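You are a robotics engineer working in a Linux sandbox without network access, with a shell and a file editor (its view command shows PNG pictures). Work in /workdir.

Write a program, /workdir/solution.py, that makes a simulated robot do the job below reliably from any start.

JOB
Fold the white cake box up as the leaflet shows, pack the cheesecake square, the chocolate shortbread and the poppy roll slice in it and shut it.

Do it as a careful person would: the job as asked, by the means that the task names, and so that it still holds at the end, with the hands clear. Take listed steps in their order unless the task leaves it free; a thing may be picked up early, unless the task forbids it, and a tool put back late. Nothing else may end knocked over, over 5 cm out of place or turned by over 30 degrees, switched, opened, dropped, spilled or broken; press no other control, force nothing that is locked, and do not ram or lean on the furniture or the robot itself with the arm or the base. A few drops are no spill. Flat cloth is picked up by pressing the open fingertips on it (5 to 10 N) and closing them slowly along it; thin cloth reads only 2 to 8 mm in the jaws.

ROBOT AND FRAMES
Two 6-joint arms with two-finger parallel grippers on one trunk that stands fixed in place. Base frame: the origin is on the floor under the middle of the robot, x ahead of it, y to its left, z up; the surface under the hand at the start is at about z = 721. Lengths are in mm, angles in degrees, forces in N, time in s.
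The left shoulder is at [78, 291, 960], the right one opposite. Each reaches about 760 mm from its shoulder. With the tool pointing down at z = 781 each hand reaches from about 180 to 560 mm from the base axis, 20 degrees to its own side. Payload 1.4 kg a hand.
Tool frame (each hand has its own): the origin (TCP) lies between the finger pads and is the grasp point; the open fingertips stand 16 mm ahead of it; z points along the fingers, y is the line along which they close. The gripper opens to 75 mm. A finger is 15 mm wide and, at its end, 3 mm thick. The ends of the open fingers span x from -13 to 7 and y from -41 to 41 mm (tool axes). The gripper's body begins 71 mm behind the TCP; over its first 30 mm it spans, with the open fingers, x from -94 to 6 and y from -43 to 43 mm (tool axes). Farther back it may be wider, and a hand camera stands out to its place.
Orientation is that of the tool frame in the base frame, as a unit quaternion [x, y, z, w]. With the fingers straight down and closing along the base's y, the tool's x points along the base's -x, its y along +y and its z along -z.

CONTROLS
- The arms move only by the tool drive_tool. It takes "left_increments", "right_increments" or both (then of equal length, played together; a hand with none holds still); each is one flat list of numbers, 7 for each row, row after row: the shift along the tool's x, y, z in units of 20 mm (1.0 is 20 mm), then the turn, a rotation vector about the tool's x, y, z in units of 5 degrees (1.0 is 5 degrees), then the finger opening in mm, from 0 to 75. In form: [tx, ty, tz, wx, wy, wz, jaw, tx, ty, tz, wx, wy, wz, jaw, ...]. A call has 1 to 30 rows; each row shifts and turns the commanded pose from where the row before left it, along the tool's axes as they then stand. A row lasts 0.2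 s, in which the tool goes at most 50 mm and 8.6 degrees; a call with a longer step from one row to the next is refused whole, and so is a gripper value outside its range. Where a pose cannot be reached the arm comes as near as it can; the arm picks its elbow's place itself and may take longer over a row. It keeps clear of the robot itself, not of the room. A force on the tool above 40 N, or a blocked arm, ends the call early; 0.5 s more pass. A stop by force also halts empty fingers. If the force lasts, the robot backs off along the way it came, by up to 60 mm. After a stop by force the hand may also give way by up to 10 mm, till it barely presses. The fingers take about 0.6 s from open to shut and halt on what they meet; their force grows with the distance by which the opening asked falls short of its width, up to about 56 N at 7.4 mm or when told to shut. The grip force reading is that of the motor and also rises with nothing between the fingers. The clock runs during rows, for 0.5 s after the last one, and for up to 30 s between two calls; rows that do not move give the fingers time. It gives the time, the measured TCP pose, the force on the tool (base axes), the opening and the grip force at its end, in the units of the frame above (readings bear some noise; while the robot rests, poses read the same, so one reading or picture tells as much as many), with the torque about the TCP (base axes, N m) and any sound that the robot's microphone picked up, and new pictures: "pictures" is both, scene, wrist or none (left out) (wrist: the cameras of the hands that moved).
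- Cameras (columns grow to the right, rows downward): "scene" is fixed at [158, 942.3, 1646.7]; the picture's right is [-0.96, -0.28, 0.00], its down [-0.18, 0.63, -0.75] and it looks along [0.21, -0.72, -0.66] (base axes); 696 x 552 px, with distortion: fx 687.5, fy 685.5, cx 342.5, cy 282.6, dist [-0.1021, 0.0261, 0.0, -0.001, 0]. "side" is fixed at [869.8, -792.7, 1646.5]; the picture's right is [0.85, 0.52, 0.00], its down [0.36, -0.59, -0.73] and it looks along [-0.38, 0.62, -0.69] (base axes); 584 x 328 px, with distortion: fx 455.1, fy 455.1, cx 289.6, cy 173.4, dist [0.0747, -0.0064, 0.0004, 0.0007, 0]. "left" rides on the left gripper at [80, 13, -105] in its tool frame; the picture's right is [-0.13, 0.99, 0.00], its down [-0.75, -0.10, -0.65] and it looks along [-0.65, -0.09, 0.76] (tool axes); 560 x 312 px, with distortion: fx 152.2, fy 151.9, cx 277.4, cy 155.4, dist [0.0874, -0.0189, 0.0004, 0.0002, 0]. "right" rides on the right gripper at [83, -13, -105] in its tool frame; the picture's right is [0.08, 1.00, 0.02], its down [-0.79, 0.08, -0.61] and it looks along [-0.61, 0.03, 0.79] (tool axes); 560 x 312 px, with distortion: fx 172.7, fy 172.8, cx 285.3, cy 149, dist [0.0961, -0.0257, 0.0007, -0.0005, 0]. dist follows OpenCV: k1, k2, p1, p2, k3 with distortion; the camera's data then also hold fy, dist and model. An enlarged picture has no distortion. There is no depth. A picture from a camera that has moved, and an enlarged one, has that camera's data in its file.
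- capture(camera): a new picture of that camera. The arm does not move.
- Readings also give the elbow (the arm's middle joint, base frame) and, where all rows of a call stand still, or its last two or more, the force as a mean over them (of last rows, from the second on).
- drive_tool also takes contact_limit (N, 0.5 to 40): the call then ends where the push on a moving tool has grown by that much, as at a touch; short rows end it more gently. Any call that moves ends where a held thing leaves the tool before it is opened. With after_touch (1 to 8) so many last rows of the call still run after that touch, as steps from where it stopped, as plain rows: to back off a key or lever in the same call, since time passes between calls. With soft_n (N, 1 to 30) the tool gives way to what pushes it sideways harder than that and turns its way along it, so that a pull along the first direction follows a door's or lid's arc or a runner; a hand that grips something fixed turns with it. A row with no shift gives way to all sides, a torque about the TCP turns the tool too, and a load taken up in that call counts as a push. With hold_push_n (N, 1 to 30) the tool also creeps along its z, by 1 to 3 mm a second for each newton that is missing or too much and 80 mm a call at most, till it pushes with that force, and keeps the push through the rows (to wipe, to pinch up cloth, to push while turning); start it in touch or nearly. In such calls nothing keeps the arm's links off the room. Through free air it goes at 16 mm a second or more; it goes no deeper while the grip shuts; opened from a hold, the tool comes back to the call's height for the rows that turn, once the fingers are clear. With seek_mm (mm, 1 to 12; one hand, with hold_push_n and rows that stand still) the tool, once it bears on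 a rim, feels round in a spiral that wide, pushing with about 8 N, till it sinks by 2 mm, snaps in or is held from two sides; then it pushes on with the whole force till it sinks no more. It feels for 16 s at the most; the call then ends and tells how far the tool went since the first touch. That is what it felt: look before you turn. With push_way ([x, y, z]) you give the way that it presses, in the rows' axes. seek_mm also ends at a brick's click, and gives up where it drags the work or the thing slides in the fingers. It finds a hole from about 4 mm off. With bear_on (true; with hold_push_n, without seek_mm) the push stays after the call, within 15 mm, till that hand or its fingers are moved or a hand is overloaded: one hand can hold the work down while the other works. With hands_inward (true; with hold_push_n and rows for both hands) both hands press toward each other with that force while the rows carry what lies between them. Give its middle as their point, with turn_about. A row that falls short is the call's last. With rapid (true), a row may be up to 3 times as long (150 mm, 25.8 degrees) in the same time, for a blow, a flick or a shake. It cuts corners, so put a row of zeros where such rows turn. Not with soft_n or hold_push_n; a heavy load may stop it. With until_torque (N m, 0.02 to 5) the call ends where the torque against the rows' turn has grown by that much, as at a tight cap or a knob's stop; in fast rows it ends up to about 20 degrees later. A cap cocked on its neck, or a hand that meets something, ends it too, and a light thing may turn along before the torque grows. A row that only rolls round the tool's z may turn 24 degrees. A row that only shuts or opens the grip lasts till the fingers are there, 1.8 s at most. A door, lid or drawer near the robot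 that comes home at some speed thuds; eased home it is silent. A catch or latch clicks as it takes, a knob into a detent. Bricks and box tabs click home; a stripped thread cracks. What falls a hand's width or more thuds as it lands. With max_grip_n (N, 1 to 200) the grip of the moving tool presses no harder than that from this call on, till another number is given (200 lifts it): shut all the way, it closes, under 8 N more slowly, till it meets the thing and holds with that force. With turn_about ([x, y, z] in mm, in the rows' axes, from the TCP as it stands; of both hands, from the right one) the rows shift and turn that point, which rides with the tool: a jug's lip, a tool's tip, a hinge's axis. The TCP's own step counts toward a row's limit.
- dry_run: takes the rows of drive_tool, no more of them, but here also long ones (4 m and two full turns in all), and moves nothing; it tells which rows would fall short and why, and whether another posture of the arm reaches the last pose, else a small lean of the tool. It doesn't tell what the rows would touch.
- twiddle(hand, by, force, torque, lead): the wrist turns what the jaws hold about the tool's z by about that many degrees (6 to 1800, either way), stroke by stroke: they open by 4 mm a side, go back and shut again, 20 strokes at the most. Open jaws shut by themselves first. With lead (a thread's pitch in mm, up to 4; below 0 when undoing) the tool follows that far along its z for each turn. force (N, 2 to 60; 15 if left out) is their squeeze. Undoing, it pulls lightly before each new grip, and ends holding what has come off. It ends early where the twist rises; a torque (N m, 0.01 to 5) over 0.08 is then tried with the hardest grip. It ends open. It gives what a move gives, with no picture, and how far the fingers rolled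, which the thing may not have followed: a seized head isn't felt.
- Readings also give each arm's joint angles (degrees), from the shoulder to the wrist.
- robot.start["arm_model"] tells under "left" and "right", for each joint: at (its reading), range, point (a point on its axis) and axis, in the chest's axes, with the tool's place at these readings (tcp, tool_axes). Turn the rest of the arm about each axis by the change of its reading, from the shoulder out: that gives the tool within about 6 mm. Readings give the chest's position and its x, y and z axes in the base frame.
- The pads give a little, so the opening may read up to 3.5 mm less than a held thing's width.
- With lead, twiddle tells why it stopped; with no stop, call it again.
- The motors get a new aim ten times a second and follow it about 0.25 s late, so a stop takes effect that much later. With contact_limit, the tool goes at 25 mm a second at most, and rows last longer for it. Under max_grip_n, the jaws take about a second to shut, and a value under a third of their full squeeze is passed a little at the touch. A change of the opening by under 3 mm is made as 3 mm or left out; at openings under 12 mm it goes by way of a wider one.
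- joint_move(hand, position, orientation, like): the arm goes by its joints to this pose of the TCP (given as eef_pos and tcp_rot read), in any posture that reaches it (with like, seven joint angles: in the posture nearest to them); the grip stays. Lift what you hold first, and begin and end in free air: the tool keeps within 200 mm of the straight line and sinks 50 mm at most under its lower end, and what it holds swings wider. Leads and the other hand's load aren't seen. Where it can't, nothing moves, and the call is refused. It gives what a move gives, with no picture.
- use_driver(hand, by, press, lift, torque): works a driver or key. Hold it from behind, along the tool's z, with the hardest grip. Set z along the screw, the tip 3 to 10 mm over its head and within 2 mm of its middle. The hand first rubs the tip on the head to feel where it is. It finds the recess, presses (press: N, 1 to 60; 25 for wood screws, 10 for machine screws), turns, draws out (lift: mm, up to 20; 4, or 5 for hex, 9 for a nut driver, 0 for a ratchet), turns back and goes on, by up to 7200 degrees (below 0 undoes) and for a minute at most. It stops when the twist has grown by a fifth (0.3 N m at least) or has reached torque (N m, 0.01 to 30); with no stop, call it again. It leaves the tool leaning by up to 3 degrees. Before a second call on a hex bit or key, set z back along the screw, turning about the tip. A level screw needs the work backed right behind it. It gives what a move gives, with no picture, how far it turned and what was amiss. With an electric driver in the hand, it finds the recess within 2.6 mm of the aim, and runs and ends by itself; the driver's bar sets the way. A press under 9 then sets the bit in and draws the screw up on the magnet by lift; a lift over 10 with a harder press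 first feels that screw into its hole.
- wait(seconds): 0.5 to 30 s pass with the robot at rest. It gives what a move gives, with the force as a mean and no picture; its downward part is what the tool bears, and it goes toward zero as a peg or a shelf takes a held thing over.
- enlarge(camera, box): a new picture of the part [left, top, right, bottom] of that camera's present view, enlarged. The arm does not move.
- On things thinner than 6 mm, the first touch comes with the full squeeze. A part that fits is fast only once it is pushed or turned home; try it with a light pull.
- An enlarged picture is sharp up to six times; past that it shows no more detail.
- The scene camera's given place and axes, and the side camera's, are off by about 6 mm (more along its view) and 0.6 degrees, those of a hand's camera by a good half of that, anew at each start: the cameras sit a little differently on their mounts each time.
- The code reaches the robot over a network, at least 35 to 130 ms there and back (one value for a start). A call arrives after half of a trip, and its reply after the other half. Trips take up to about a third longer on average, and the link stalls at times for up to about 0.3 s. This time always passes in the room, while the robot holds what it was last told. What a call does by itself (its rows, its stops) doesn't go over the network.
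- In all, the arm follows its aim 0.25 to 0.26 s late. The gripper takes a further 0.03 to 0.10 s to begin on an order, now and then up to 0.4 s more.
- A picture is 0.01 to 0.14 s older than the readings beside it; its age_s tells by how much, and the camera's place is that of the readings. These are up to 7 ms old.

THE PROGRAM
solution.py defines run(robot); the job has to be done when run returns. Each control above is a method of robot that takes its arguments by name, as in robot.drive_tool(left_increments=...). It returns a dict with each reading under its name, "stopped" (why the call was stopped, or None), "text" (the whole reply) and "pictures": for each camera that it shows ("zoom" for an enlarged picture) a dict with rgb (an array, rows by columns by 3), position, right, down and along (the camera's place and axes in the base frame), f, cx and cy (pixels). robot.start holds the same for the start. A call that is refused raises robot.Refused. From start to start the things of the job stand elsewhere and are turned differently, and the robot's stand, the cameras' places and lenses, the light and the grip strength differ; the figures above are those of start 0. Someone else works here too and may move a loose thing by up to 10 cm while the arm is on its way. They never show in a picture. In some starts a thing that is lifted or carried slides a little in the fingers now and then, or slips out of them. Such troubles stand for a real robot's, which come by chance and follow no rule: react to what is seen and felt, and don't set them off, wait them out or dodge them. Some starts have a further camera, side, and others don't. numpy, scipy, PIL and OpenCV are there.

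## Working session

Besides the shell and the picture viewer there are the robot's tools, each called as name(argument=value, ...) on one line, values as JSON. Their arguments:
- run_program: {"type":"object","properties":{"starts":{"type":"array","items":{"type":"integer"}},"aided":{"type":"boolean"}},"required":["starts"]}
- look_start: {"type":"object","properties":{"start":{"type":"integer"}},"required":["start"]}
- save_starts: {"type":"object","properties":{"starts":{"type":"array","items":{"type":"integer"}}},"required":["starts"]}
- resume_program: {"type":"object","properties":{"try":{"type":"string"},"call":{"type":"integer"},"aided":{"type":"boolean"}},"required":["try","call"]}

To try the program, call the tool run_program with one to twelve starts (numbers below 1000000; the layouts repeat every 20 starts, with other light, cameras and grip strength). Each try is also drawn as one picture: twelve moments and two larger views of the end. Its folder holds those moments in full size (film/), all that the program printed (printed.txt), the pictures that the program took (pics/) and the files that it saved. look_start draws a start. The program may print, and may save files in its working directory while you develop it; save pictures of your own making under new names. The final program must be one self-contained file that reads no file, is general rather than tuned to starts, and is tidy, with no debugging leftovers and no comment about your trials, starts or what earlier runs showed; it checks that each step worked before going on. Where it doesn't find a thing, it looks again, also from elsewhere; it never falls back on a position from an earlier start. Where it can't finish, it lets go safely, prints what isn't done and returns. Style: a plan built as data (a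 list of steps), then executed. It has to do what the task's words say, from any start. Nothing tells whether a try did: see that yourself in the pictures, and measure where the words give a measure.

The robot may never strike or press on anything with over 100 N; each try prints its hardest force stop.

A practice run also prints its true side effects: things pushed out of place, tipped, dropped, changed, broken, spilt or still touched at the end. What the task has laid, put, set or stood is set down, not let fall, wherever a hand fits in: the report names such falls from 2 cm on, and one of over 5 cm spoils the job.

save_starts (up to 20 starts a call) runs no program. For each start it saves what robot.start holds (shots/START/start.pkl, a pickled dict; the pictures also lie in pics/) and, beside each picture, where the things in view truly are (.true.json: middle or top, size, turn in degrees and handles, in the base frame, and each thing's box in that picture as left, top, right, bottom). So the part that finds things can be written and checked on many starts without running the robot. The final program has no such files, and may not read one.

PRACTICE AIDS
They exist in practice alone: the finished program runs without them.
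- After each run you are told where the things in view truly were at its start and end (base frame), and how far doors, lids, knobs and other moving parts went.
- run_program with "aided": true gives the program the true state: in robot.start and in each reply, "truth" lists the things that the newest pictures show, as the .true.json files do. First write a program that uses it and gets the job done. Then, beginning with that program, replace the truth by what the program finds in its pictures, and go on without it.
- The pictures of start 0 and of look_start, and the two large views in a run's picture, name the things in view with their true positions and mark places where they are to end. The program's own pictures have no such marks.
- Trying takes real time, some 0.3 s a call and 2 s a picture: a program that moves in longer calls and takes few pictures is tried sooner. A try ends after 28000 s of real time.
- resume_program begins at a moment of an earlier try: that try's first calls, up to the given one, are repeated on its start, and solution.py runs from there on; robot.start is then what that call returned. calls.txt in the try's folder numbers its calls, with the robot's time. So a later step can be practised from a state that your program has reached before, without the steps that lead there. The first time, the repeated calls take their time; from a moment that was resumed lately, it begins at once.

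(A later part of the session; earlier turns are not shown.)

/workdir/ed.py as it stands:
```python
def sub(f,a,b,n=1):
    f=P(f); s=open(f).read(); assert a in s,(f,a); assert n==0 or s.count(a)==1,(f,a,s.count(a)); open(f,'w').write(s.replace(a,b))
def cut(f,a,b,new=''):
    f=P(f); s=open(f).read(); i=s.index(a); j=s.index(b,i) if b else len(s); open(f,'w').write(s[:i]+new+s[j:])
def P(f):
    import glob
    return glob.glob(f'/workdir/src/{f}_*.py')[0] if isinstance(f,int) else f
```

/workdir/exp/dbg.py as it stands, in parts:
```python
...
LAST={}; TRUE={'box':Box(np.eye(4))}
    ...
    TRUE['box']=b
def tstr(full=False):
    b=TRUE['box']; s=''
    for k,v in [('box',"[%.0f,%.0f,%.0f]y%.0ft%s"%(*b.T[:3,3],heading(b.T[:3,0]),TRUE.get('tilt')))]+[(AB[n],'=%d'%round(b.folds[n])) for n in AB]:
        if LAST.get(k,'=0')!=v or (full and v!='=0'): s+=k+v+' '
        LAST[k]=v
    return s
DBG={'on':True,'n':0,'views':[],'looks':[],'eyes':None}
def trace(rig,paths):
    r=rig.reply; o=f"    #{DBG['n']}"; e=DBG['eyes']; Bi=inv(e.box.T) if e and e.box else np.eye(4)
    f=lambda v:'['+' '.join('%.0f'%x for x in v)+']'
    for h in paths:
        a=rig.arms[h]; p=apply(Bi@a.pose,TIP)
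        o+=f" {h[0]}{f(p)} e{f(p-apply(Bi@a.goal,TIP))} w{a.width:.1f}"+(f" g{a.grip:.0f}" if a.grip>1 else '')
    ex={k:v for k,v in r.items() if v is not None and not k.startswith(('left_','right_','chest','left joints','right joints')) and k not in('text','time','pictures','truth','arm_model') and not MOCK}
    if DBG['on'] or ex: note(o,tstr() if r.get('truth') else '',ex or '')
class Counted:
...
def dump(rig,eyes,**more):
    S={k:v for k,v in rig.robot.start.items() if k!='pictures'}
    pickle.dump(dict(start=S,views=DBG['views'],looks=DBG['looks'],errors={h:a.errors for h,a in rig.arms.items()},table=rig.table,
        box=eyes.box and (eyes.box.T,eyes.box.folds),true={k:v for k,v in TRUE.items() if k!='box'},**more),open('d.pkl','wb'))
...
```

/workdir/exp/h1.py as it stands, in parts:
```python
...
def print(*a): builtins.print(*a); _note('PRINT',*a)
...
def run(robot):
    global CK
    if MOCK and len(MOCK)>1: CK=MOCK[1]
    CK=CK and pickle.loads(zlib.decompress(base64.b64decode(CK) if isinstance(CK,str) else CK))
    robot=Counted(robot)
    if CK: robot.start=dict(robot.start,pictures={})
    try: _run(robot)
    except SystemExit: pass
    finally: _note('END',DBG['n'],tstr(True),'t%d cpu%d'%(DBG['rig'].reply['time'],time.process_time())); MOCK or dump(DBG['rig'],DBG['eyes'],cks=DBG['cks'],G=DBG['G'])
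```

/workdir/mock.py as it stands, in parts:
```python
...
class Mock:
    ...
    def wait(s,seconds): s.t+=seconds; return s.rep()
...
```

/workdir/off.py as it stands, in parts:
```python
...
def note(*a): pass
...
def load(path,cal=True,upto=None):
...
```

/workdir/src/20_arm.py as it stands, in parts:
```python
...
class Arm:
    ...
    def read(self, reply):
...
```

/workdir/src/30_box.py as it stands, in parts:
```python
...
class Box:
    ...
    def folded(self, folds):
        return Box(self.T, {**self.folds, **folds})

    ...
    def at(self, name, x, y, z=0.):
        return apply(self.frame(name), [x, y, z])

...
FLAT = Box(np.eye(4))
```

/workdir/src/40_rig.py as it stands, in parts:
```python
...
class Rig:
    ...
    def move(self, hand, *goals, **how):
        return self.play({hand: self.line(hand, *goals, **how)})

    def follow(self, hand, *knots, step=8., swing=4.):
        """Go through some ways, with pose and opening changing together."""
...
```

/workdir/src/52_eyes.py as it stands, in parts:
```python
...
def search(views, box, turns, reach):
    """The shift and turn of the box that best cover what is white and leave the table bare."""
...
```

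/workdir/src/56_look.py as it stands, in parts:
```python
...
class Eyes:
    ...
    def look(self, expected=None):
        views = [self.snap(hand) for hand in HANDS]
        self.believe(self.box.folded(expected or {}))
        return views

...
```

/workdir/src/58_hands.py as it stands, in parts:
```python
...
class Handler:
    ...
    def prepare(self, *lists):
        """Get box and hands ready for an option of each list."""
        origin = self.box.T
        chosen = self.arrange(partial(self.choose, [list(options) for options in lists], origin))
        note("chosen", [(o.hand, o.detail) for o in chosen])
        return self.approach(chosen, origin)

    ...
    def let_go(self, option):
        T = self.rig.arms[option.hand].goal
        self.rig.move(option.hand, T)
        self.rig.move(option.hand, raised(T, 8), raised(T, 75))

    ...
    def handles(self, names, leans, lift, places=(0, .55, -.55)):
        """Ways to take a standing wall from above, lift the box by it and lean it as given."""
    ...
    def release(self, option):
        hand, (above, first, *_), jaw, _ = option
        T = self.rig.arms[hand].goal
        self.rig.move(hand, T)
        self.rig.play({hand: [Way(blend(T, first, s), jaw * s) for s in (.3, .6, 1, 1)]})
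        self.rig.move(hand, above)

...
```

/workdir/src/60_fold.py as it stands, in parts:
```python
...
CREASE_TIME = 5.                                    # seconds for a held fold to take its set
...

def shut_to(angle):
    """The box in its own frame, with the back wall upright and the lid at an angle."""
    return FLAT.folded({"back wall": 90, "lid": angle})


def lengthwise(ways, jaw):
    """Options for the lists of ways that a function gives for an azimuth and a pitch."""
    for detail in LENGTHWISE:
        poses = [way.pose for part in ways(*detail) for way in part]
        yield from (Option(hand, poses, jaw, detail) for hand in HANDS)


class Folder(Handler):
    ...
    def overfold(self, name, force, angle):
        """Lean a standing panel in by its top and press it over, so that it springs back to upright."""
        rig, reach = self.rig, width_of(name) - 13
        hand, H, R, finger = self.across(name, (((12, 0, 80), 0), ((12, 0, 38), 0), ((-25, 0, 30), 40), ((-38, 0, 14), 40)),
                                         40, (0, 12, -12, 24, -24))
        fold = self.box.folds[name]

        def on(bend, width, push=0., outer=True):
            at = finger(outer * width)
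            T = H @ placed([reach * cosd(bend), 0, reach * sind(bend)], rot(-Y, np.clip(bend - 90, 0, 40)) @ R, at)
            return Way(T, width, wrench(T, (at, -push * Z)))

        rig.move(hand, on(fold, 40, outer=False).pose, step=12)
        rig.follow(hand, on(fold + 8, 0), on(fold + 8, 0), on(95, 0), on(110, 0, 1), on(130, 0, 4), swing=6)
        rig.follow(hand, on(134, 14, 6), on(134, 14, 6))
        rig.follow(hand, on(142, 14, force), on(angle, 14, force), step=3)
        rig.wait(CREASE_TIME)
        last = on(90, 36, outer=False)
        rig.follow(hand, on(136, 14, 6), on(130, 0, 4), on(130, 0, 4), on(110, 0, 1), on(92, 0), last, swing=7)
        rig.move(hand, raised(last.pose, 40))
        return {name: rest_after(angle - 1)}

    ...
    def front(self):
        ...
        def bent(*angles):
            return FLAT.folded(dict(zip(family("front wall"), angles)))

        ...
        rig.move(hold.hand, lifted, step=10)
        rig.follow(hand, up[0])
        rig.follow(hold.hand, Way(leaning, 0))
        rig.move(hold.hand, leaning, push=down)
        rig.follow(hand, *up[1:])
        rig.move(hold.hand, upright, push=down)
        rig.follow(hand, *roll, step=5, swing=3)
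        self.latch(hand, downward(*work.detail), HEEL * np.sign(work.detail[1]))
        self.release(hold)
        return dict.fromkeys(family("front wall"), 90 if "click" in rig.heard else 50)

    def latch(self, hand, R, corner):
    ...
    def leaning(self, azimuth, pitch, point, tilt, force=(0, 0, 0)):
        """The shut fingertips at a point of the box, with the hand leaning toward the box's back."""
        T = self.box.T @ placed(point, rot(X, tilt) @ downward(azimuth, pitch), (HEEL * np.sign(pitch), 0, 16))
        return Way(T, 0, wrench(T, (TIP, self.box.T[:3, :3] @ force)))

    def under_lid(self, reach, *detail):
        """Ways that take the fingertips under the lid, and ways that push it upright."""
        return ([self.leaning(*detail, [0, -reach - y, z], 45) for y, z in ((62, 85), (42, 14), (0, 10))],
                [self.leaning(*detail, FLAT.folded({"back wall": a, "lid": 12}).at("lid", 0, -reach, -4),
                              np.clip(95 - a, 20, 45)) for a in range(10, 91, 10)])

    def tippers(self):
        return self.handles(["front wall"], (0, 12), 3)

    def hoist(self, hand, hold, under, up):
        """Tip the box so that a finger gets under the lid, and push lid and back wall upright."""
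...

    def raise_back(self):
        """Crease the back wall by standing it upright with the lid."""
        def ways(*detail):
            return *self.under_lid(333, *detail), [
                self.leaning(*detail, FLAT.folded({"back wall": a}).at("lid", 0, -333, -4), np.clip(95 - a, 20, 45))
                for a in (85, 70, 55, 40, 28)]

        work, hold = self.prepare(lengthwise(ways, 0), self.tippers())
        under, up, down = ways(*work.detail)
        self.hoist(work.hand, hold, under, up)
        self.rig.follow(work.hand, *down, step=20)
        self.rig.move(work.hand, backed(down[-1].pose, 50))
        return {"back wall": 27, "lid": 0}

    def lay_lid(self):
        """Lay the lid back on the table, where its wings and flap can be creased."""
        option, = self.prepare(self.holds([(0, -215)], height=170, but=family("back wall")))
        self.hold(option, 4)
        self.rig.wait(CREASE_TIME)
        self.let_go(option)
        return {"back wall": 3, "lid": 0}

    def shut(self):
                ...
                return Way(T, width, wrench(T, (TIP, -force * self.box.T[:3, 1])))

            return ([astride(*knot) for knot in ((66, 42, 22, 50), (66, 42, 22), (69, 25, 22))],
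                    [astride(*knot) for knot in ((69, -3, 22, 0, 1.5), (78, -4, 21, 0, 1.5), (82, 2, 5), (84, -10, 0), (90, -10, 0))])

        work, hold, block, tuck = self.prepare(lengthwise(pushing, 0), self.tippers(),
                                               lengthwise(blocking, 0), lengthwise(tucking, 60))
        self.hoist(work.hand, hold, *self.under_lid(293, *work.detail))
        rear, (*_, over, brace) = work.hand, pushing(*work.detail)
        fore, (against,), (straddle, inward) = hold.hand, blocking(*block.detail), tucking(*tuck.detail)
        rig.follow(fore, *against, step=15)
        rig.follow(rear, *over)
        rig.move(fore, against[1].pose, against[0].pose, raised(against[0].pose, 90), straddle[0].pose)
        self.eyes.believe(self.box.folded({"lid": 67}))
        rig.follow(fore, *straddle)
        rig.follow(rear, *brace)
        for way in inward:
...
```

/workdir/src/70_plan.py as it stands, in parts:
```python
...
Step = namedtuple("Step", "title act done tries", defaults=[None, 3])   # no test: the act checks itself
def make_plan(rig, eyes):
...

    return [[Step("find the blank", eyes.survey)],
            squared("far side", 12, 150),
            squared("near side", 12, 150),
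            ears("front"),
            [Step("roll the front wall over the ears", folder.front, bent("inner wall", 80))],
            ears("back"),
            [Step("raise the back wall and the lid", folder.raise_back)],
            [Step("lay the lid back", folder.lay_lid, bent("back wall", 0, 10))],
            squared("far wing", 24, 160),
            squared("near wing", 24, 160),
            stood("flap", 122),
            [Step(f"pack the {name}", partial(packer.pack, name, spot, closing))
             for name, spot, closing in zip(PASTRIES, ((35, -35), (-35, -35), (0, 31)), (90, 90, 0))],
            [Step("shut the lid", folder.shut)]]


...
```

```bash
cd /workdir && sed -i 's/table=rig.table,/table=rig.room.table,/' exp/dbg.py && sed -i 's/MOCK or dump/dump/' exp/h1.py && cat > lg <<'EOF'
#!/usr/bin/env python3
"""lg run [from_call [to_call]] : compact log"""
import sys,glob,re
a=int(sys.argv[2]) if len(sys.argv)>2 else 0; b=int(sys.argv[3]) if len(sys.argv)>3 else 9999
for p in sorted(glob.glob(f'/workdir/runs/{sys.argv[1]}*')):
    o=p[14:]; n=0
    for l in open(p+'/log.txt'):
        m=re.search(r'#(\d+)',l); n=int(m[1]) if m else n
        if not a<=n<=b or l.startswith('merit 12'): continue
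        l=re.sub(r"cpu\d+|the | off| table|chosen|'|\.0\b|,(?= )|look",'',l.rstrip()).replace('left','L').replace('right','R')[:200]
        o+=('\n' if l.startswith(('#','    #','END')) else ' ')+re.sub(' +',' ',l.strip())
    print(o)
EOF
./lg 050
```

```text
050_start32
#0 find blank cal [363.5 14.2 724. -5.4] [cheesecake square chocolate shortbread poppy roll slice] #53 box[369,17,722]y-5t0
#53 prise far side table [(L (0.7 -1 20))] #69 box[366,17,722]y-4t0 sF=9
#69 prise far side table [(L (0.7 -1 20))] #86 box[360,16,722]y-3t0 sF=28
#86 stand far side up [(L (0.7 -1 20))] #98 box[358,7,722]y-3t0 sF=69 beF=-1
#98 crease far side square [(L (0.7 1 0))] #111 box[362,3,722]y-3t0 sF=90 feF=-10 beF=-10 beN=1
#111 prise near side table move 3 12 [370. 130. -0.] #122 box[372,128,722]y0t0 [(L (-0.35 1 20))] #139 box[400,122,722]y-5t0
#139 prise near side table [(L (0 1 20))] #154 box[404,121,722]y-5t0 sN=9
#154 prise near side table [(L (0 1 20))]
#163 l[-93 -13 5] e[5 -5 4] w70 box[414,117,722]y-5t0 sF=89 sN=10 {stopped: stopped in row 1 (L hand): force on tool passed its limit at 43 N (readings are from after stop); commanded pose is now PRINT Trouble on trying to prise near side table: stopped in row 1 (L hand): force on tool passed its limit at 43 N (readings are from after stop); commanded pose is now measured one
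#166 l[-98 -9 2] e[0 -1 0] w70 {stops so far: 1 hardest at 43 N}
#167 l[-101 5 76] e[-2 0 -2] w70 {stops so far: 1 hardest at 43 N}
#168 r[-96 -471 188] e[0 0 -0] w75 {stops so far: 1 hardest at 43 N}
#170 prise near side table [(L (0 1 20))]
#171 l[-111 2 67] e[-0 2 -1] w73 {stops so far: 1 hardest at 43 N}
#174 l[-111 -5 17] e[-1 0 0] w73 {stops so far: 1 hardest at 43 N}
#175 l[-112 -5 4] e[-2 0 1] w73 {stops so far: 1 hardest at 43 N}
#176 l[-97 -5 3] e[1 1 0] w73.2 box[419,115,722]y-6t0 {stops so far: 1 hardest at 43 N}
#177 l[-96 -5 0] e[0 0 -0] w73.2 box[420,115,722]y-6t0 {stops so far: 1 hardest at 43 N}
#178 l[-95 -4 -0] e[1 1 -1] w72.9 box[420,116,722]y-6t0 {stops so far: 1 hardest at 43 N}
#179 l[-96 -4 -0] e[0 1 -1] w68.9 g10 box[421,115,722]y-6t0 {stops so far: 1 hardest at 43 N}
#180 l[-88 -3 20] e[-4 0 -0] w58.9 g3 sN=54 {stops so far: 1 hardest at 43 N}
#182 l[-102 -3 5] e[-3 -0 -0] w75 box[422,115,722]y-6t0 sN=27 {stops so far: 1 hardest at 43 N}
#183 l[-101 -4 70] e[-3 -0 0] w75 {stops so far: 1 hardest at 43 N}
#185 stand near side up [(L (0 1 20))]
#186 l[-114 -0 76] e[-1 -0 -1] w75 {stops so far: 1 hardest at 43 N}
#189 l[-113 -4 7] e[-0 1 1] w75 {stops so far: 1 hardest at 43 N}
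#190 l[-66 -19 31] e[20 -13 25] w1.6 g13 box[448,105,722]y-6t0 sN=84 {stops so far: 1 hardest at 43 N}
#191 l[-58 -15 26] e[10 -9 2] w1.6 g14 box[432,109,722]y-6t0 sN=124 {stops so far: 1 hardest at 43 N}
#193 l[-86 -13 31] e[0 -7 24] w1.6 g14 box[421,112,722]y-6t0 sN=92 {stops so far: 1 hardest at 43 N}
#194 l[-102 -6 12] e[1 -1 4] w45.5 box[427,111,722]y-7t0 sN=68 {stops so far: 1 hardest at 43 N}
#195 l[-104 -7 77] e[-1 -1 0] w45.5 {stops so far: 1 hardest at 43 N}
#197 crease near side square merit 8.7 [(L (0.7 1 24))]
#198 l[-101 -58 80] e[-3 3 -0] w39.5 {stops so far: 1 hardest at 43 N}
#201 l[-101 -65 40] e[-1 1 1] w39.5 {stops so far: 1 hardest at 43 N}
#202 l[-61 -70 33] e[-2 -3 1] w1 g53 box[425,107,722]y-7t0 sN=129 beN=0 {stops so far: 1 hardest at 43 N}
#203 l[-57 -67 18] e[-5 -0 -7] w14.1 g2 sN=139 feN=-1 beN=-1 {stops so far: 1 hardest at 43 N}
#204 l[-55 -66 14] e[-10 0 -3] w14.5 g4 sN=146 feN=-8 beN=-8 {stops so far: 1 hardest at 43 N}
#206 l[-88 -65 39] e[-2 1 -2] w36.4 box[426,109,722]y-7t0 sN=88 feN=-7 {stops so far: 1 hardest at 43 N}
#207 l[-89 -65 79] e[-3 1 -2] w36.4 {stops so far: 1 hardest at 43 N}
#209 turn far front ear in [(L (19 186 -1 0)) (R ((0 -180) 140 -15))]
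#210 l[-189 210 190] e[2 -1 0] w36.4 {stops so far: 1 hardest at 43 N}
#211 r[5 -184 78] e[0 -0 0] w50 {stops so far: 1 hardest at 43 N}
#212 l[96 138 91] e[-1 2 2] w56.4 {stops so far: 1 hardest at 43 N}
#215 r[6 -183 2] e[1 0 2] w50 {stops so far: 1 hardest at 43 N}
#216 r[2 -186 0] e[-3 -2 -2] w50 {stops so far: 1 hardest at 43 N}
#217 l[94 133 38] e[0 2 3] w56.4 {stops so far: 1 hardest at 43 N}
#218 l[93 132 35] e[-1 2 0] w1 g53 {stops so far: 1 hardest at 43 N}
#219 l[52 59 37] e[-20 13 1] w1 g53 box[426,109,722]y-7t1 feF=131 bw=-2 lid=2 {stops so far: 1 hardest at 43 N}
#220 l[71 46 36] e[-1 -0 1] w1 g53 feF=160 fw=1 {stops so far: 1 hardest at 43 N}
#222 l[41 82 37] e[-2 -0 1] w1 g53 box[426,109,722]y-7t0 feF=96 bw=0 lid=0 {stops so far: 1 hardest at 43 N}
#223 l[42 82 37] e[-1 -1 1] w36 feF=94 {stops so far: 1 hardest at 43 N}
#224 l[37 83 87] e[-2 1 -4] w36 {stops so far: 1 hardest at 43 N}
#225 r[1 -187 1] e[-4 -3 -2] w49.9 {stops so far: 1 hardest at 43 N}
#226 r[3 -185 75] e[-2 -2 -3] w50 {stops so far: 1 hardest at 43 N}
#228 turn near front ear in [(L (18 12 -1 0)) (R ((0 -115) 180 -15))]
#229 r[7 -116 78] e[2 -1 1] w50 {stops so far: 1 hardest at 43 N}
#230 l[-93 117 88] e[-0 -3 -1] w56 {stops so far: 1 hardest at 43 N}
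#233 r[6 -116 3] e[1 -1 3] w50 {stops so far: 1 hardest at 43 N}
#234 r[2 -118 -1] e[-3 -3 -3] w49.9 {stops so far: 1 hardest at 43 N}
#235 l[-94 129 35] e[-1 -2 0] w56 {stops so far: 1 hardest at 43 N}
#236 l[-94 129 34] e[-1 -1 -1] w1 g53 {stops so far: 1 hardest at 43 N}
#237 l[-60 55 36] e[12 9 0] w1 g53 feN=140 {stops so far: 1 hardest at 43 N}
#238 l[-72 48 36] e[-0 2 0] w1 g52 feN=160 {stops so far: 1 hardest at 43 N}
#240 l[-45 82 36] e[-2 -0 -1] w1 g53 feN=97 {stops so far: 1 hardest at 43 N}
#241 l[-44 82 36] e[-1 -0 -0] w36 feN=94 {stops so far: 1 hardest at 43 N}
#242 l[-58 85 88] e[-2 1 -2] w36 {stops so far: 1 hardest at 43 N}
#243 r[1 -118 1] e[-4 -3 -2] w50 {stops so far: 1 hardest at 43 N}
#244 r[3 -116 73] e[-2 -1 -4] w50 {stops so far: 1 hardest at 43 N}
#246 roll front wall over ears [(L (180 0)) (R (near side -15 0.8 1))]
#247 r[-89 -72 70] e[1 -3 -3] w44 {stops so far: 1 hardest at 43 N}
#248 l[-0 210 61] e[-0 -0 1] w30 {stops so far: 1 hardest at 43 N}
#251 r[-87 -69 20] e[-1 1 2] w44 {stops so far: 1 hardest at 43 N}
#252 r[-87 -69 20] e[-0 1 2] w1.1 g53 box[425,110,722]y-7t0 sN=86 {stops so far: 1 hardest at 43 N}
#253 l[-1 210 3] e[-1 0 1] w0 g41 {stops so far: 1 hardest at 43 N}
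#254 r[-89 -73 48] e[-2 -3 -5] w1.1 g54 box[421,105,736]y-7t7 sN=80 bw=-1 {stops so far: 1 hardest at 43 N}
#255 l[-0 192 -3] e[-0 8 -0] w0 g41 {stops so far: 1 hardest at 43 N}
#256 r[-87 -69 20] e[-0 0 2] w1.1 g53 box[425,109,722]y-7t0 sN=86 fw=4 wt=2 iw=2 bw=0 {stops so far: 1 hardest at 43 N}
#257 r[-88 -68 20] e[-1 1 2] w1.1 g53 {stops so far: 1 hardest at 43 N}
#258 l[0 127 70] e[0 6 -4] w55.5 box[425,108,722]y-7t0 fw=76 wt=7 iw=7 {stops so far: 1 hardest at 43 N}
#259 r[-87 -68 20] e[-2 2 2] w1.1 g53 sN=92 iw=6 {stops so far: 1 hardest at 43 N}
#260 l[-1 76 28] e[-1 -2 7] w28.5 sF=90 feF=92 feN=93 fw=90 wt=101 iw=29 {stops so far: 1 hardest at 43 N}
#261 l[-0 79 23] e[-0 -1 11] w20.6 g2 sN=91 feF=91 feN=92 wt=103 iw=48 {stops so far: 1 hardest at 43 N}
#262 l[1 84 23] e[1 -3 5] w10.3 g53 box[425,107,722]y-7t0 feF=90 feN=90 wt=82 iw=88 {stops so far: 1 hardest at 43 N}
#263 l[1 79 13] e[1 -1 5] w22.4 fw=89 wt=86 iw=71 {stops so far: 1 hardest at 43 N}
#264 l[1 79 13] e[1 -1 5] w22.4 {stops so far: 1 hardest at 43 N}
#265 l[1 85 14] e[1 -2 -6] w6.3 g9 sN=92 fw=90 wt=74 iw=106 {stops so far: 1 hardest at 43 N}
#266 l[1 85 14] e[1 -2 -6] w6.3 g8 {stops so far: 1 hardest at 43 N}
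#267 l[1 86 9] e[1 -1 4] w6.5 g10 wt=90 iw=91 {heard: click click stops so far: 1 hardest at 43 N}
#268 l[1 86 9] e[1 -1 4] w6.3 g9 {stops so far: 1 hardest at 43 N}
#269 l[1 83 11] e[1 4 3] w22.3 wt=89 iw=90 {stops so far: 1 hardest at 43 N}
#270 l[-2 83 69] e[-2 4 -6] w22.3 {stops so far: 1 hardest at 43 N}
#271 r[-86 -70 20] e[-0 -0 2] w1.1 g53 {stops so far: 1 hardest at 43 N}
#272 r[-87 -73 15] e[-0 -3 -3] w43.6 {stops so far: 1 hardest at 43 N}
#273 r[-91 -72 69] e[-1 -2 -4] w43.6 {stops so far: 1 hardest at 43 N}
#275 turn far back ear in
#276 r[-101 -461 190] e[1 -1 1] w43.6 {stops so far: 1 hardest at 43 N}
#277 l[-2 89 68] e[-2 -1 -5] w44.3 {stops so far: 1 hardest at 43 N}
#280 l[0 90 20] e[0 -0 2] w44.3 {stops so far: 1 hardest at 43 N}
#281 l[-1 90 17] e[-1 0 -1] w5.7 g53 box[426,110,722]y-7t0 wt=90 iw=91 {stops so far: 1 hardest at 43 N}
#282 l[-27 271 19] e[0 0 1] w5.7 g53 box[418,293,723]y-10t1 {stops so far: 1 hardest at 43 N}
#283 l[0 90 19] e[0 0 1] w5.7 g53 {stops so far: 1 hardest at 43 N}
#284 l[1 91 19] e[1 1 1] w44.5 box[418,294,722]y-10t0 wt=89 iw=90 {stops so far: 1 hardest at 43 N}
#285 l[-2 90 72] e[-2 0 -1] w44.5 {stops so far: 1 hardest at 43 N} move 3 9.7 [412. 288. -10.] merit 9.7 [(L (17 174 1 2)) (R ((-45 -290) 240 -30))]
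#288 r[-40 -288 77] e[2 -3 -1] w49.6 {stops so far: 1 hardest at 43 N}
#289 l[85 -133 92] e[0 1 2] w56.5 {stops so far: 1 hardest at 43 N}
#292 r[-41 -287 3] e[2 -1 2] w49.6 {stops so far: 1 hardest at 43 N}
#293 r[-42 -286 3] e[0 -0 -0] w49.5 box[418,293,722]y-10t0 {stops so far: 1 hardest at 43 N}
#294 l[85 -131 38] e[-1 -2 3] w56.5 {stops so far: 1 hardest at 43 N}
#295 l[80 -130 33] e[0 1 -2] w1 g53 beF=9 {stops so far: 1 hardest at 43 N}
#296 l[64 -50 34] e[-7 -4 -1] w1 g52 box[418,293,724]y-10t0 sF=91 beF=151 bw=-3 lid=3 {stops so far: 1 hardest at 43 N}
#297 l[71 -47 34] e[-0 -1 -1] w1 g53 box[418,293,723]y-10t0 beF=160 {stops so far: 1 hardest at 43 N}
#299 l[43 -82 33] e[0 0 -2] w1 g53 box[418,293,722]y-10t0 beF=97 bw=-1 lid=1 {stops so far: 1 hardest at 43 N}
#300 l[43 -82 33] e[0 0 -2] w36 beF=94 {stops so far: 1 hardest at 43 N}
#301 l[34 -82 87] e[-2 0 -3] w36 {stops so far: 1 hardest at 43 N}
#302 r[-42 -286 4] e[0 -0 0] w49.6 {stops so far: 1 hardest at 43 N}
#303 r[-43 -287 77] e[-0 -2 -2] w49.6 {stops so far: 1 hardest at 43 N}
#305 turn near back ear in [(L (18 -12 1 0)) (R ((0 -290) 180 -15))]
#306 r[6 -290 79] e[0 -0 1] w49.6 {stops so far: 1 hardest at 43 N}
#307 l[-89 -117 88] e[-1 2 -0] w56 {stops so far: 1 hardest at 43 N}
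#310 r[5 -291 2] e[-0 -1 2] w49.6 {stops so far: 1 hardest at 43 N}
#311 r[4 -293 0] e[-2 -2 -2] w49.6 {stops so far: 1 hardest at 43 N}
#312 l[-91 -129 36] e[-0 1 1] w56 {stops so far: 1 hardest at 43 N}
#313 l[-92 -131 34] e[-1 -1 -1] w1.1 g53 box[417,293,722]y-9t0 sN=91 {stops so far: 1 hardest at 43 N}
#314 l[-57 -53 33] e[13 -7 -2] w1.1 g52 box[417,293,723]y-9t0 beN=139 {stops so far: 1 hardest at 43 N}
#315 l[-70 -45 34] e[0 1 -1] w1.1 g53 beN=159 lid=2 {stops so far: 1 hardest at 43 N}
#317 l[-41 -82 34] e[0 1 -0] w1.1 g53 beN=96 bw=-2 {stops so far: 1 hardest at 43 N}
#318 l[-41 -82 34] e[0 1 -0] w36.1 box[417,293,722]y-9t0 beN=93 bw=-1 lid=1 {stops so far: 1 hardest at 43 N}
#319 l[-55 -82 86] e[-3 1 -2] w36.1 {stops so far: 1 hardest at 43 N}
#320 r[3 -294 1] e[-2 -3 -1] w49.5 box[417,294,722]y-9t0 {stops so far: 1 hardest at 43 N}
#321 r[5 -293 73] e[-0 -3 -5] w49.6 {stops so far: 1 hardest at 43 N}
#323 raise back wall and lid
#324 r[-45 -646 190] e[3 1 1] w49.6 {stops so far: 1 hardest at 43 N}
#325 l[0 89 73] e[0 -1 -0] w44.1 {stops so far: 1 hardest at 43 N}
#328 l[-1 90 21] e[-1 -0 3] w44.1 {stops so far: 1 hardest at 43 N}
#329 l[-2 89 20] e[-2 -0 2] w5.7 g53 box[418,295,722]y-9t0 iw=91 bw=0 {stops so far: 1 hardest at 43 N}
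#330 l[-31 -74 20] e[-0 4 2] w5.7 g53 box[378,138,722]y0t0 {stops so far: 1 hardest at 43 N}
#331 l[1 93 20] e[1 4 2] w5.7 g53 {stops so far: 1 hardest at 43 N}
#332 l[-2 92 18] e[-2 2 0] w43.7 iw=90 {stops so far: 1 hardest at 43 N}
#333 l[-2 92 71] e[-2 2 -2] w43.7 {stops so far: 1 hardest at 43 N} move 3 12 [370. 130. -0.] [(R (180 -15)) (L (front wall 0 0 1))]
#336 l[-3 88 72] e[-3 -2 -1] w43.7 {stops so far: 1 hardest at 43 N}
#337 r[8 -396 86] e[2 -0 0] w0 g41 lid=0 {stops so far: 1 hardest at 43 N}
#340 l[-2 90 20] e[-2 0 2] w43.7 {stops so far: 1 hardest at 43 N}
#341 l[-3 90 19] e[-3 1 1] w5.7 g53 box[378,141,722]y0t0 iw=91 {stops so far: 1 hardest at 43 N}
#342 r[7 -378 14] e[1 -2 -1] w0 g41 {stops so far: 1 hardest at 43 N}
#343 l[-2 95 19] e[-2 2 2] w5.7 g54 box[379,143,739]y0t11 bw=15 lid=-2 {stops so far: 1 hardest at 43 N}
#344 r[7 -324 75] e[1 -3 -3] w0 g41 box[380,143,739]y0t11 bw=21 lid=3 {stops so far: 1 hardest at 43 N}
#345 l[-1 92 19] e[-1 3 1] w5.7 g53 box[380,142,723]y0t1 wt=90 bw=13 lid=10 fl=2 {stops so far: 1 hardest at 43 N}
#346 r[7 -58 241] e[1 -4 -1] w0 g41 box[380,143,723]y0t1 bw=88 lid=11 {stops so far: 1 hardest at 43 N}
#348 l[-2 91 19] e[-2 1 1] w5.7 g53 box[379,141,723]y0t1 bw=91 lid=10 {stops so far: 1 hardest at 43 N}
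#349 l[-1 91 20] e[-1 1 2] w43.6 box[379,151,722]y0t0 wt=89 iw=90 bw=90 lid=8 {stops so far: 1 hardest at 43 N}
#350 l[-3 91 72] e[-3 1 -1] w43.6 box[379,152,722]y0t0 bw=89 {stops so far: 1 hardest at 43 N}
#353 r[5 -321 112] e[1 0 1] w0 g41 box[382,243,722]y0t0 bw=27 fl=1 {stops so far: 1 hardest at 43 N}
#354 r[-9 -355 144] e[-1 1 -2] w0 g41 {stops so far: 1 hardest at 43 N}
#356 lay lid back [(L ((0 -215) 40 -15))]
#357 r[-111 -579 189] e[3 1 0] w0 g41 lid=-2 {stops so far: 1 hardest at 43 N}
#358 l[-5 -216 173] e[-1 3 1] w49.6 {stops so far: 1 hardest at 43 N}
#361 l[-6 -217 3] e[-2 2 2] w49.6 box[382,236,755]y0t22 bw=24 {stops so far: 1 hardest at 43 N}
#362 l[-9 -215 1] e[-4 3 -1] w49.6 box[382,235,758]y0t24 beF=93 lid=0 {stops so far: 1 hardest at 43 N}
#364 l[-8 -216 1] e[-4 3 -1] w49.6 {stops so far: 1 hardest at 43 N}
#365 l[-8 -216 73] e[-4 2 -4] w49.6 box[382,244,722]y0t0 bw=27 lid=-1 {stops so far: 1 hardest at 43 N}
#367 lay lid back [(L ((0 -215) 40 -15))]
#368 l[-8 -217 167] e[-4 2 -5] w49.6 {stops so far: 1 hardest at 43 N}
#371 l[-6 -219 1] e[-2 0 1] w49.6 box[382,238,754]y0t21 bw=22 {stops so far: 1 hardest at 43 N}
#372 l[-7 -218 1] e[-3 1 -1] w49.6 box[382,238,755]y0t22 lid=0 {stops so far: 1 hardest at 43 N}
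#374 l[-7 -219 1] e[-3 0 -1] w49.6 {stops so far: 1 hardest at 43 N}
#375 l[-8 -217 72] e[-4 1 -5] w49.6 box[382,244,722]y0t0 bw=21 lid=-2 {stops so far: 1 hardest at 43 N}
#377 lay lid back [(L ((0 -215) 40 -15))]
#378 l[-7 -218 166] e[-2 1 -6] w49.6 {stops so far: 1 hardest at 43 N}
#381 l[-7 -219 3] e[-2 0 2] w49.6 box[382,241,747]y0t17 bw=19 {stops so far: 1 hardest at 43 N}
#382 l[-8 -217 1] e[-4 2 -1] w49.6 box[382,240,751]y0t19 lid=0 {stops so far: 1 hardest at 43 N}
#384 l[-8 -217 1] e[-4 2 -1] w49.6 {stops so far: 1 hardest at 43 N}
#385 l[-9 -217 71] e[-4 2 -7] w49.6 box[382,245,722]y0t0 bw=18 lid=-2 {stops so far: 1 hardest at 43 N}
#388 l[-119 96 190] e[-0 -1 1] w49.6 {stops so far: 1 hardest at 43 N} PRINT Stopped since it does not stay as it should. Not done: lay lid back; prise far wing table; stand far wing up; crease far wing square; prise near wing table; stand near wing up; crease near wing
END 388 box[382,245,722]y0t0 sF=91 sN=91 feF=90 feN=90 beF=93 beN=93 fw=90 wt=89 iw=90 bw=18 lid=-2 fl=1 t688
050_start33
#0 find blank cal [344. 124. 722.9 -24.5] [cheesecake square chocolate shortbread poppy roll slice] #35 box[345,120,721]y-25t0
#35 prise far side table [(L (0 1 20))] #51 box[338,122,721]y-24t0 sF=9
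#51 prise far side table [(L (0 1 20))] #67 box[332,124,721]y-24t0 sF=26
#67 stand far side up [(L (0 1 20))] #79 box[330,126,722]y-24t0 sF=69 sN=1 feN=1 fw=1
#79 crease far side square [(L (0 -1 0))] #92 box[330,127,722]y-24t0 sF=88 feF=-5 beF=-5 beN=1 fw=0
#92 prise near side table move 3.3 12 [362. 182. -1.] #104 box[363,178,722]y-2t0 [(L (0 1 20))] #121 box[391,174,721]y-7t0 sF=87 sN=0
#121 prise near side table [(L (0 1 20))] #136 box[406,172,721]y-10t0
#136 prise near side table [(L (0 1 20))] #151 box[423,170,721]y-14t0 sN=1
#151 prise near side table [(L (0.35 1 20))] #166 box[432,167,721]y-16t0 sN=0
#166 prise near side table [(L (0.7 1 27))] #181 box[446,166,721]y-20t0 sN=1
#181 prise near side table merit 8.3 [(L (-0.7 -1 27))] #198 box[455,160,721]y-23t0 sN=2 PRINT Stopped since it does not stay as it should. Not done: prise near side table; stand near side up; crease near side square; turn far front ear in; turn near front ear in; roll front wall over ear
END 199 box[455,160,721]y-23t0 sF=87 sN=2 feF=-5 feN=1 beF=-5 beN=1 t319
```

```bash
cd /workdir && python3 - <<'EOF'
exec(open('/workdir/ed.py').read())
sub('exp/dbg.py',"'truth','arm_model')","'truth','arm_model','stops so far')")
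sub('lg','    print(o)','    print(o if len(o)<5000 else o[:1500]+"\\n...CUT...\\n"+o[-3400:])')
sub(60,'''        return self.handles(["front wall"], (0, 12), 3)''','''        return self.handles(["front wall"], (0, 12), 42)''')
sub(60,'''        rig.wait(CREASE_TIME)
        self.release(hold)
        self.eyes.look(''','''        rig.wait(CREASE_TIME)
        self.eyes.look(''')
cut(60,'    def raise_back','    def shut','''    def raise_back(self):
        """Crease the back wall by standing it up with the lid; then lay the lid back to work on it."""
        rig = self.rig

        def ways(*detail):
            down = [self.leaning(*detail, FLAT.folded({"back wall": a}).at("lid", 0, -333, -4), np.clip(95 - a, 20, 45))
                    for a in (85, 70, 55, 40, 25)]
            onto = [self.leaning(*detail, [0, y, z], 20) for y, z in ((-375, 125), (-350, 200), (-240, 170), (-240, 2))]
            return *self.under_lid(333, *detail), down + onto

        work, hold = self.prepare(lengthwise(ways, 0), self.tippers())
        (under, up, down), (_, _, level, _, lifted) = ways(*work.detail), hold.poses
        self.hoist(work.hand, hold, under, up)
        rig.follow(work.hand, *down, step=20)
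        rig.move(hold.hand, lifted, step=10)
        rig.wait(CREASE_TIME)
        rig.move(hold.hand, level, step=10)
        self.let_go(work)
        self.release(hold)
        return {"back wall": 0, "lid": 0}

''')
sub(60,'''        rear, (*_, over, brace) =''','''        self.release(hold)
        self.eyes.look()
        rear, (*_, over, brace) =''')
sub(70,'''            [Step("lay the lid back", folder.lay_lid, bent("back wall", 0, 10))],
''','')
EOF
./mk 'true=1,trace=["prise the near"],calls=130' && python3 mock.py 0 | tail -1
```

```text
calls 143 sim 308 cpu 3
```

run_program(starts=[33], aided=true)

```text
start 33: the program ran to its end; ended at 222 s after 140 calls; force stops 0; side effects: none; picture: runs/051_start33/film.png
truly, at the start (base frame, mm): white cake box middle [345.0, 120.0, 721.0], turned 155.0 degrees; cheesecake square middle [375.0, -227.0, 733.0], turned -51.0 degrees; white cake box inside top [344.0, 119.0, 722.0], turned 155.0 degrees; chocolate shortbread middle [541.0, -11.0, 733.0], turned -112.0 degrees; poppy roll slice middle [590.0, 154.0, 731.0], turned -14.0 degrees; white cake box left lid wing middle [340.0, -134.0, 721.0], turned to 0.0 degrees (shut 90.0, open 0.0); white cake box lid middle [248.0, -87.0, 721.0], turned to 0.0 degrees (shut 90.0, open 0.0); white cake box left back ear middle [397.0, -32.0, 721.0], turned to 0.0 degrees (shut 90.0, open 0.0); white cake box right side middle [244.0, 167.0, 721.0], turned to 0.0 degrees (shut 90.0, open 0.0); white cake box back wall middle [296.0, 15.0, 721.0], turned to -0.0 degrees (shut 90.0, open 0.0); white cake box lid flap middle [203.0, -184.0, 721.0], turned to 0.0 degrees (shut 90.0, open 0.0); white cake box right back ear middle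 [195.0, 63.0, 721.0], turned to 0.0 degrees (shut 90.0, open 0.0); white cake box front wall middle [394.0, 224.0, 721.0], turned to -0.0 degrees (shut 90.0, open 0.0); white cake box left side middle [446.0, 72.0, 721.0], turned to -0.0 degrees (shut 90.0, open 0.0); white cake box right front ear middle [293.0, 273.0, 721.0], turned to -0.0 degrees (shut 90.0, open 0.0); white cake box right lid wing middle [153.0, -46.0, 721.0], turned to 0.0 degrees (shut 90.0, open 0.0)
truly, at the end (base frame, mm): white cake box middle [308.0, 140.0, 721.0], turned 159.0 degrees; cheesecake square middle [375.0, -227.0, 733.0], turned -51.0 degrees; white cake box inside top [308.0, 139.0, 722.0], turned 159.0 degrees; chocolate shortbread middle [541.0, -11.0, 733.0], turned -112.0 degrees; poppy roll slice middle [590.0, 154.0, 731.0], turned -14.0 degrees; white cake box left side middle [389.0, 109.0, 748.0], turned to 88.4 degrees (shut 90.0, open 0.0); white cake box left back ear middle [351.0, 1.0, 747.0], turned to -6.8 degrees (shut 90.0, open 0.0); white cake box left front ear middle [434.0, 216.0, 747.0], turned to -6.6 degrees (shut 90.0, open 0.0); white cake box back wall middle [266.0, 33.0, 721.0], turned to -0.0 degrees (shut 90.0, open 0.0); white cake box front wall middle [350.0, 248.0, 722.0], turned to 0.1 degrees (shut 90.0, open 0.0); white cake box wall top middle [360.0, 275.0, 722.0], turned to -0.1 degrees (shut 90.0, open 0.0); white cake box inner wall middle [370.0, 301.0, 722.0], turned to -0.1 degrees (shut 90.0, open 0.0); white cake box right side middle [204.0, 181.0, 722.0], turned to 0.2 degrees (shut 90.0, open 0.0); white cake box right back ear middle [162.0, 74.0, 722.0], turned to 0.5 degrees (shut 90.0, open 0.0); white cake box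 right front ear middle [246.0, 289.0, 722.0], turned to 0.3 degrees (shut 90.0, open 0.0); white cake box left lid wing middle [321.0, -113.0, 722.0], turned to 0.1 degrees (shut 90.0, open 0.0)
truly, parts that move: white cake box left lid wing turns from 90 (shut) to 0 (open) degrees: 0 at the start, 0 to 0.1 on the way, 0.1 at the end; white cake box lid turns from 90 (shut) to 0 (open) degrees: 0 at the start, 0 to 0.1 on the way, -0 at the end; white cake box left back ear turns from 90 (shut) to 0 (open) degrees: 0 at the start, -23.1 to 0 on the way, -6.8 at the end; white cake box right side turns from 90 (shut) to 0 (open) degrees: 0 at the start, 0 to 0.2 on the way, 0.2 at the end; white cake box back wall turns from 90 (shut) to 0 (open) degrees: -0 at the start, -0.5 to -0 on the way, -0 at the end; white cake box lid flap turns from 90 (shut) to 0 (open) degrees: 0 at the start, 0 to 0 on the way, 0 at the end; white cake box right back ear turns from 90 (shut) to 0 (open) degrees: 0 at the start, 0 to 0.5 on the way, 0.5 at the end; white cake box front wall turns from 90 (shut) to 0 (open) degrees: -0 at the start, -0 to 0.3 on the way, 0.1 at the end
```

```bash
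cd /workdir && ./lg 051 100; python3 -c "
exec(open('off.py').read()); d=load('runs/051_start33',upto=1); print(d.errors,len(d.raw),d.looks[0][0])"
```

```text
051_start33 #115 box[312,130,722]y-22t0 sF=27
#115 stand far side up [(L (0 1 20))] #127 box[310,138,722]y-21t0 sF=70
#127 crease far side square [(L (0 -1 0))] #140 box[308,140,721]y-21t0 sF=88 feF=-7 beF=-7
END 140 box[308,140,721]y-21t0 sF=88 feF=-7 beF=-7 t222
{'left': array([-0.9, -0.9, -0.3,  0.4,  0.1,  0.2, -1.6,  1. , -0.9, -0.2, -0.2, -0. ,  0.1,  0.1,  0.4, -1.2]), 'right': array([ 0.9, -0.9, -0.2, -1.3,  0.6, -1.9,  0.7,  1.9, -1.5, -0.4, -0.6, -0.1,  0.1,  0. ,  0.4, -0.4])} 48 [18, 19]
```

```bash
cd /workdir && ./lg 051 0 116; python3 - <<'EOF'
exec(open('/workdir/ed.py').read())
sub('exp/dbg.py',"    if DBG['on'] or ex: note(o,tstr() if r.get('truth') else '',ex or '')","    note(o,tstr(L=LAST2) if r.get('truth') else '',str(ex)[:90] if ex else '')")
sub('exp/dbg.py',"def tstr(full=False):","LAST2={}\ndef tstr(full=False,L=LAST):")
sub('exp/dbg.py',"if LAST.get(k,'=0')","if L.get(k,'=0')")
sub('exp/dbg.py',"LAST[k]=v","L[k]=v")
sub('lg',"        if not a<=n<=b or","        if (l.startswith('    #') and len(sys.argv)<5 and 'stopped' not in l) or not a<=n<=b or")
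EOF
python3 -c "
exec(open('off.py').read()); d=load('runs/051_start33',upto=18); print([(v.arm and v.arm.name[0],v.n) for v in d.views])"
```

```text
051_start33
#0 find blank cal [344.4 123.7 722.3 -24.5] [cheesecake square chocolate shortbread poppy roll slice] #35 box[345,120,721]y-25t0
#35 prise far side table [(L (0 1 20))] #51 box[338,122,721]y-24t0
#51 prise far side table [(L (0 1 20))] #67 box[333,124,722]y-24t0
#67 prise far side table [(L (0 1 20))] #83 box[326,126,721]y-23t0 sF=2
#83 prise far side table [(L (0 1 20))] #99 box[319,128,721]y-22t0 sF=9
#99 prise far side table [(L (0 1 20))] #115 box[312,130,722]y-22t0 sF=27
#115 stand far side up [(L (0 1 20))]
[(None, 0), ('r', 0), ('l', 0), (None, 0), ('r', 3), ('r', 5), ('l', 7), ('l', 9), ('l', 11), ('l', 13), ('l', 15), ('l', 17), ('l', 19), ('l', 22), ('l', 24), ('l', 26), ('l', 28), ('l', 31)]
```

```bash
cd /workdir && ./mk 'true=1,calls=70' 051 35
```

```text
(no output)
```

resume_program(try="051_start33", call=35, aided=true)

```text
start 33: the program ran to its end; ended at 136 s after 48 calls; force stops 0; side effects: none; picture: runs/052_start33/film.png
truly, at the start (base frame, mm): white cake box middle [345.0, 120.0, 721.0], turned 155.0 degrees; cheesecake square middle [375.0, -227.0, 733.0], turned -51.0 degrees; white cake box inside top [344.0, 119.0, 722.0], turned 155.0 degrees; chocolate shortbread middle [541.0, -11.0, 733.0], turned -112.0 degrees; poppy roll slice middle [590.0, 154.0, 731.0], turned -14.0 degrees; white cake box left lid wing middle [340.0, -134.0, 721.0], turned to 0.0 degrees (shut 90.0, open 0.0); white cake box lid middle [248.0, -87.0, 721.0], turned to 0.0 degrees (shut 90.0, open 0.0); white cake box left back ear middle [397.0, -32.0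, 721.0], turned to 0.0 degrees (shut 90.0, open 0.0); white cake box right side middle [244.0, 167.0, 721.0], turned to 0.0 degrees (shut 90.0, open 0.0); white cake box back wall middle [296.0, 15.0, 721.0], turned to -0.0 degrees (shut 90.0, open 0.0); white cake box lid flap middle [203.0, -184.0, 721.0], turned to 0.0 degrees (shut 90.0, open 0.0); white cake box right back ear middle [195.0, 63.0, 721.0], turned to 0.0 degrees (shut 90.0, open 0.0); white cake box front wall middle [394.0, 224.0, 721.0], turned to -0.0 degrees (shut 90.0, open 0.0); white cake box left side middle [446.0, 72.0, 721.0], turned to -0.0 degrees (shut 90.0, open 0.0); white cake box right front ear middle [293.0, 273.0, 721.0], turned to -0.0 degrees (shut 90.0, open 0.0); white cake box right lid wing middle [153.0, -46.0, 721.0], turned to 0.0 degrees (shut 90.0, open 0.0)
truly, at the end (base frame, mm): white cake box middle [327.0, 126.0, 722.0], turned 157.0 degrees; cheesecake square middle [375.0, -227.0, 733.0], turned -51.0 degrees; white cake box inside top [327.0, 125.0, 723.0], turned 157.0 degrees; chocolate shortbread middle [541.0, -11.0, 733.0], turned -112.0 degrees; poppy roll slice middle [590.0, 154.0, 731.0], turned -14.0 degrees; white cake box left side middle [430.0, 82.0, 726.0], turned to 10.2 degrees (shut 90.0, open 0.0); white cake box left back ear middle [384.0, -23.0, 726.0], turned to 0.0 degrees (shut 90.0, open 0.0); white cake box left front ear middle [475.0, 190.0, 726.0], turned to 0.0 degrees (shut 90.0, open 0.0); white cake box back wall middle [282.0, 20.0, 721.0], turned to -0.0 degrees (shut 90.0, open 0.0); white cake box front wall middle [373.0, 233.0, 722.0], turned to 0.0 degrees (shut 90.0, open 0.0); white cake box wall top middle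 [384.0, 259.0, 722.0], turned to -0.0 degrees (shut 90.0, open 0.0); white cake box inner wall middle [395.0, 285.0, 722.0], turned to -0.0 degrees (shut 90.0, open 0.0); white cake box right side middle [224.0, 170.0, 722.0], turned to 0.0 degrees (shut 90.0, open 0.0); white cake box left lid wing middle [331.0, -127.0, 722.0], turned to 0.0 degrees (shut 90.0, open 0.0); white cake box right back ear middle [179.0, 65.0, 722.0], turned to 0.2 degrees (shut 90.0, open 0.0); white cake box right front ear middle [270.0, 277.0, 722.0], turned to 0.0 degrees (shut 90.0, open 0.0)
truly, parts that move: white cake box left lid wing turns from 90 (shut) to 0 (open) degrees: 0 at the start, 0 to 0 on the way, 0 at the end; white cake box lid turns from 90 (shut) to 0 (open) degrees: 0 at the start, 0 to 0 on the way, -0 at the end; white cake box left back ear turns from 90 (shut) to 0 (open) degrees: 0 at the start, 0 to 0 on the way, 0 at the end; white cake box right side turns from 90 (shut) to 0 (open) degrees: 0 at the start, 0 to 0 on the way, 0 at the end; white cake box back wall turns from 90 (shut) to 0 (open) degrees: -0 at the start, -0 to 0.1 on the way, -0 at the end; white cake box lid flap turns from 90 (shut) to 0 (open) degrees: 0 at the start, 0 to 0 on the way, 0 at the end; white cake box right back ear turns from 90 (shut) to 0 (open) degrees: 0 at the start, 0 to 0.2 on the way, 0.2 at the end; white cake box front wall turns from 90 (shut) to 0 (open) degrees: -0 at the start, -0 to -0 on the way, 0 at the end
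```

```bash
cd /workdir && ./lg 052 0 200 t
```

```text
052_start33
#35 prise far side table [(L (0 1 20))]
#36 l[111 0 69] e[0 0 1] w74.9 box[345,120,721]y-25t0 #38 box[345,120,721]y-25t0
#39 l[111 3 19] e[-0 -3 1] w74.9
#40 l[110 5 5] e[-1 -1 1] w74.9
#41 l[102 5 2] e[3 -0 -1] w74.9
#42 l[97 6 2] e[3 0 -2] w74.9 box[342,121,722]y-25t0
#43 l[96 7 1] e[-0 1 -0] w74.9 box[341,121,721]y-25t0
#44 l[96 6 -0] e[-1 1 -1] w74.9
#45 l[97 5 -1] e[0 -0 -1] w68.4 g7 box[340,122,721]y-25t0 sF=1
#46 l[94 6 14] e[1 1 0] w64.6 sF=0
#48 l[100 5 5] e[0 -1 0] w74.9 box[339,122,721]y-25t0
#49 l[99 5 67] e[-1 -0 -4] w74.9 #51 box[339,122,721]y-25t0
#51 prise far side table [(L (0 1 20))]
#52 l[112 -1 70] e[1 -1 2] w74.9
#55 l[111 6 20] e[1 0 2] w74.9
#56 l[109 6 6] e[-2 0 2] w74.9
#57 l[103 5 2] e[4 -0 -1] w74.9
#58 l[98 5 2] e[4 -0 -1] w74.9 box[337,123,721]y-24t0
#59 l[96 6 1] e[-1 1 -0] w74.9 box[335,124,722]y-24t0
#60 l[96 5 -0] e[-2 -0 -1] w74.9 box[335,124,721]y-24t0
#61 l[97 5 -0] e[-0 -1 -1] w68.8 g8 box[333,124,721]y-24t0 sF=1
#62 l[94 4 14] e[0 -1 0] w64.6 sF=2
#64 l[99 4 6] e[-1 -1 0] w74.9
#65 l[98 6 67] e[-2 1 -4] w74.9 #67 box[333,124,721]y-24t0 sF=2
#67 prise far side table [(L (0 1 20))]
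#68 l[111 -0 70] e[0 -0 2] w74.9
#71 l[112 6 18] e[1 1 1] w74.9
#72 l[108 7 4] e[-2 2 0] w74.9
#73 l[104 5 2] e[5 -0 -1] w74.9
#74 l[97 5 2] e[4 -0 -1] w74.9 box[330,125,722]y-23t0
#75 l[96 6 1] e[-0 1 0] w74.9 box[329,125,721]y-23t0
#76 l[96 5 -0] e[-1 -0 -1] w74.9
#77 l[97 4 0] e[1 -1 -1] w68.8 g9 box[328,126,721]y-23t0 sF=3
#78 l[95 4 14] e[1 0 0] w65.4 g3 sF=30
#80 l[99 4 6] e[-1 0 1] w74.9 box[327,126,722]y-23t0 sF=10
#81 l[100 5 68] e[-0 1 -3] w74.9 #83 box[327,126,722]y-23t0 sF=10
END 83 box[327,126,722]y-23t0 sF=10 t135
```

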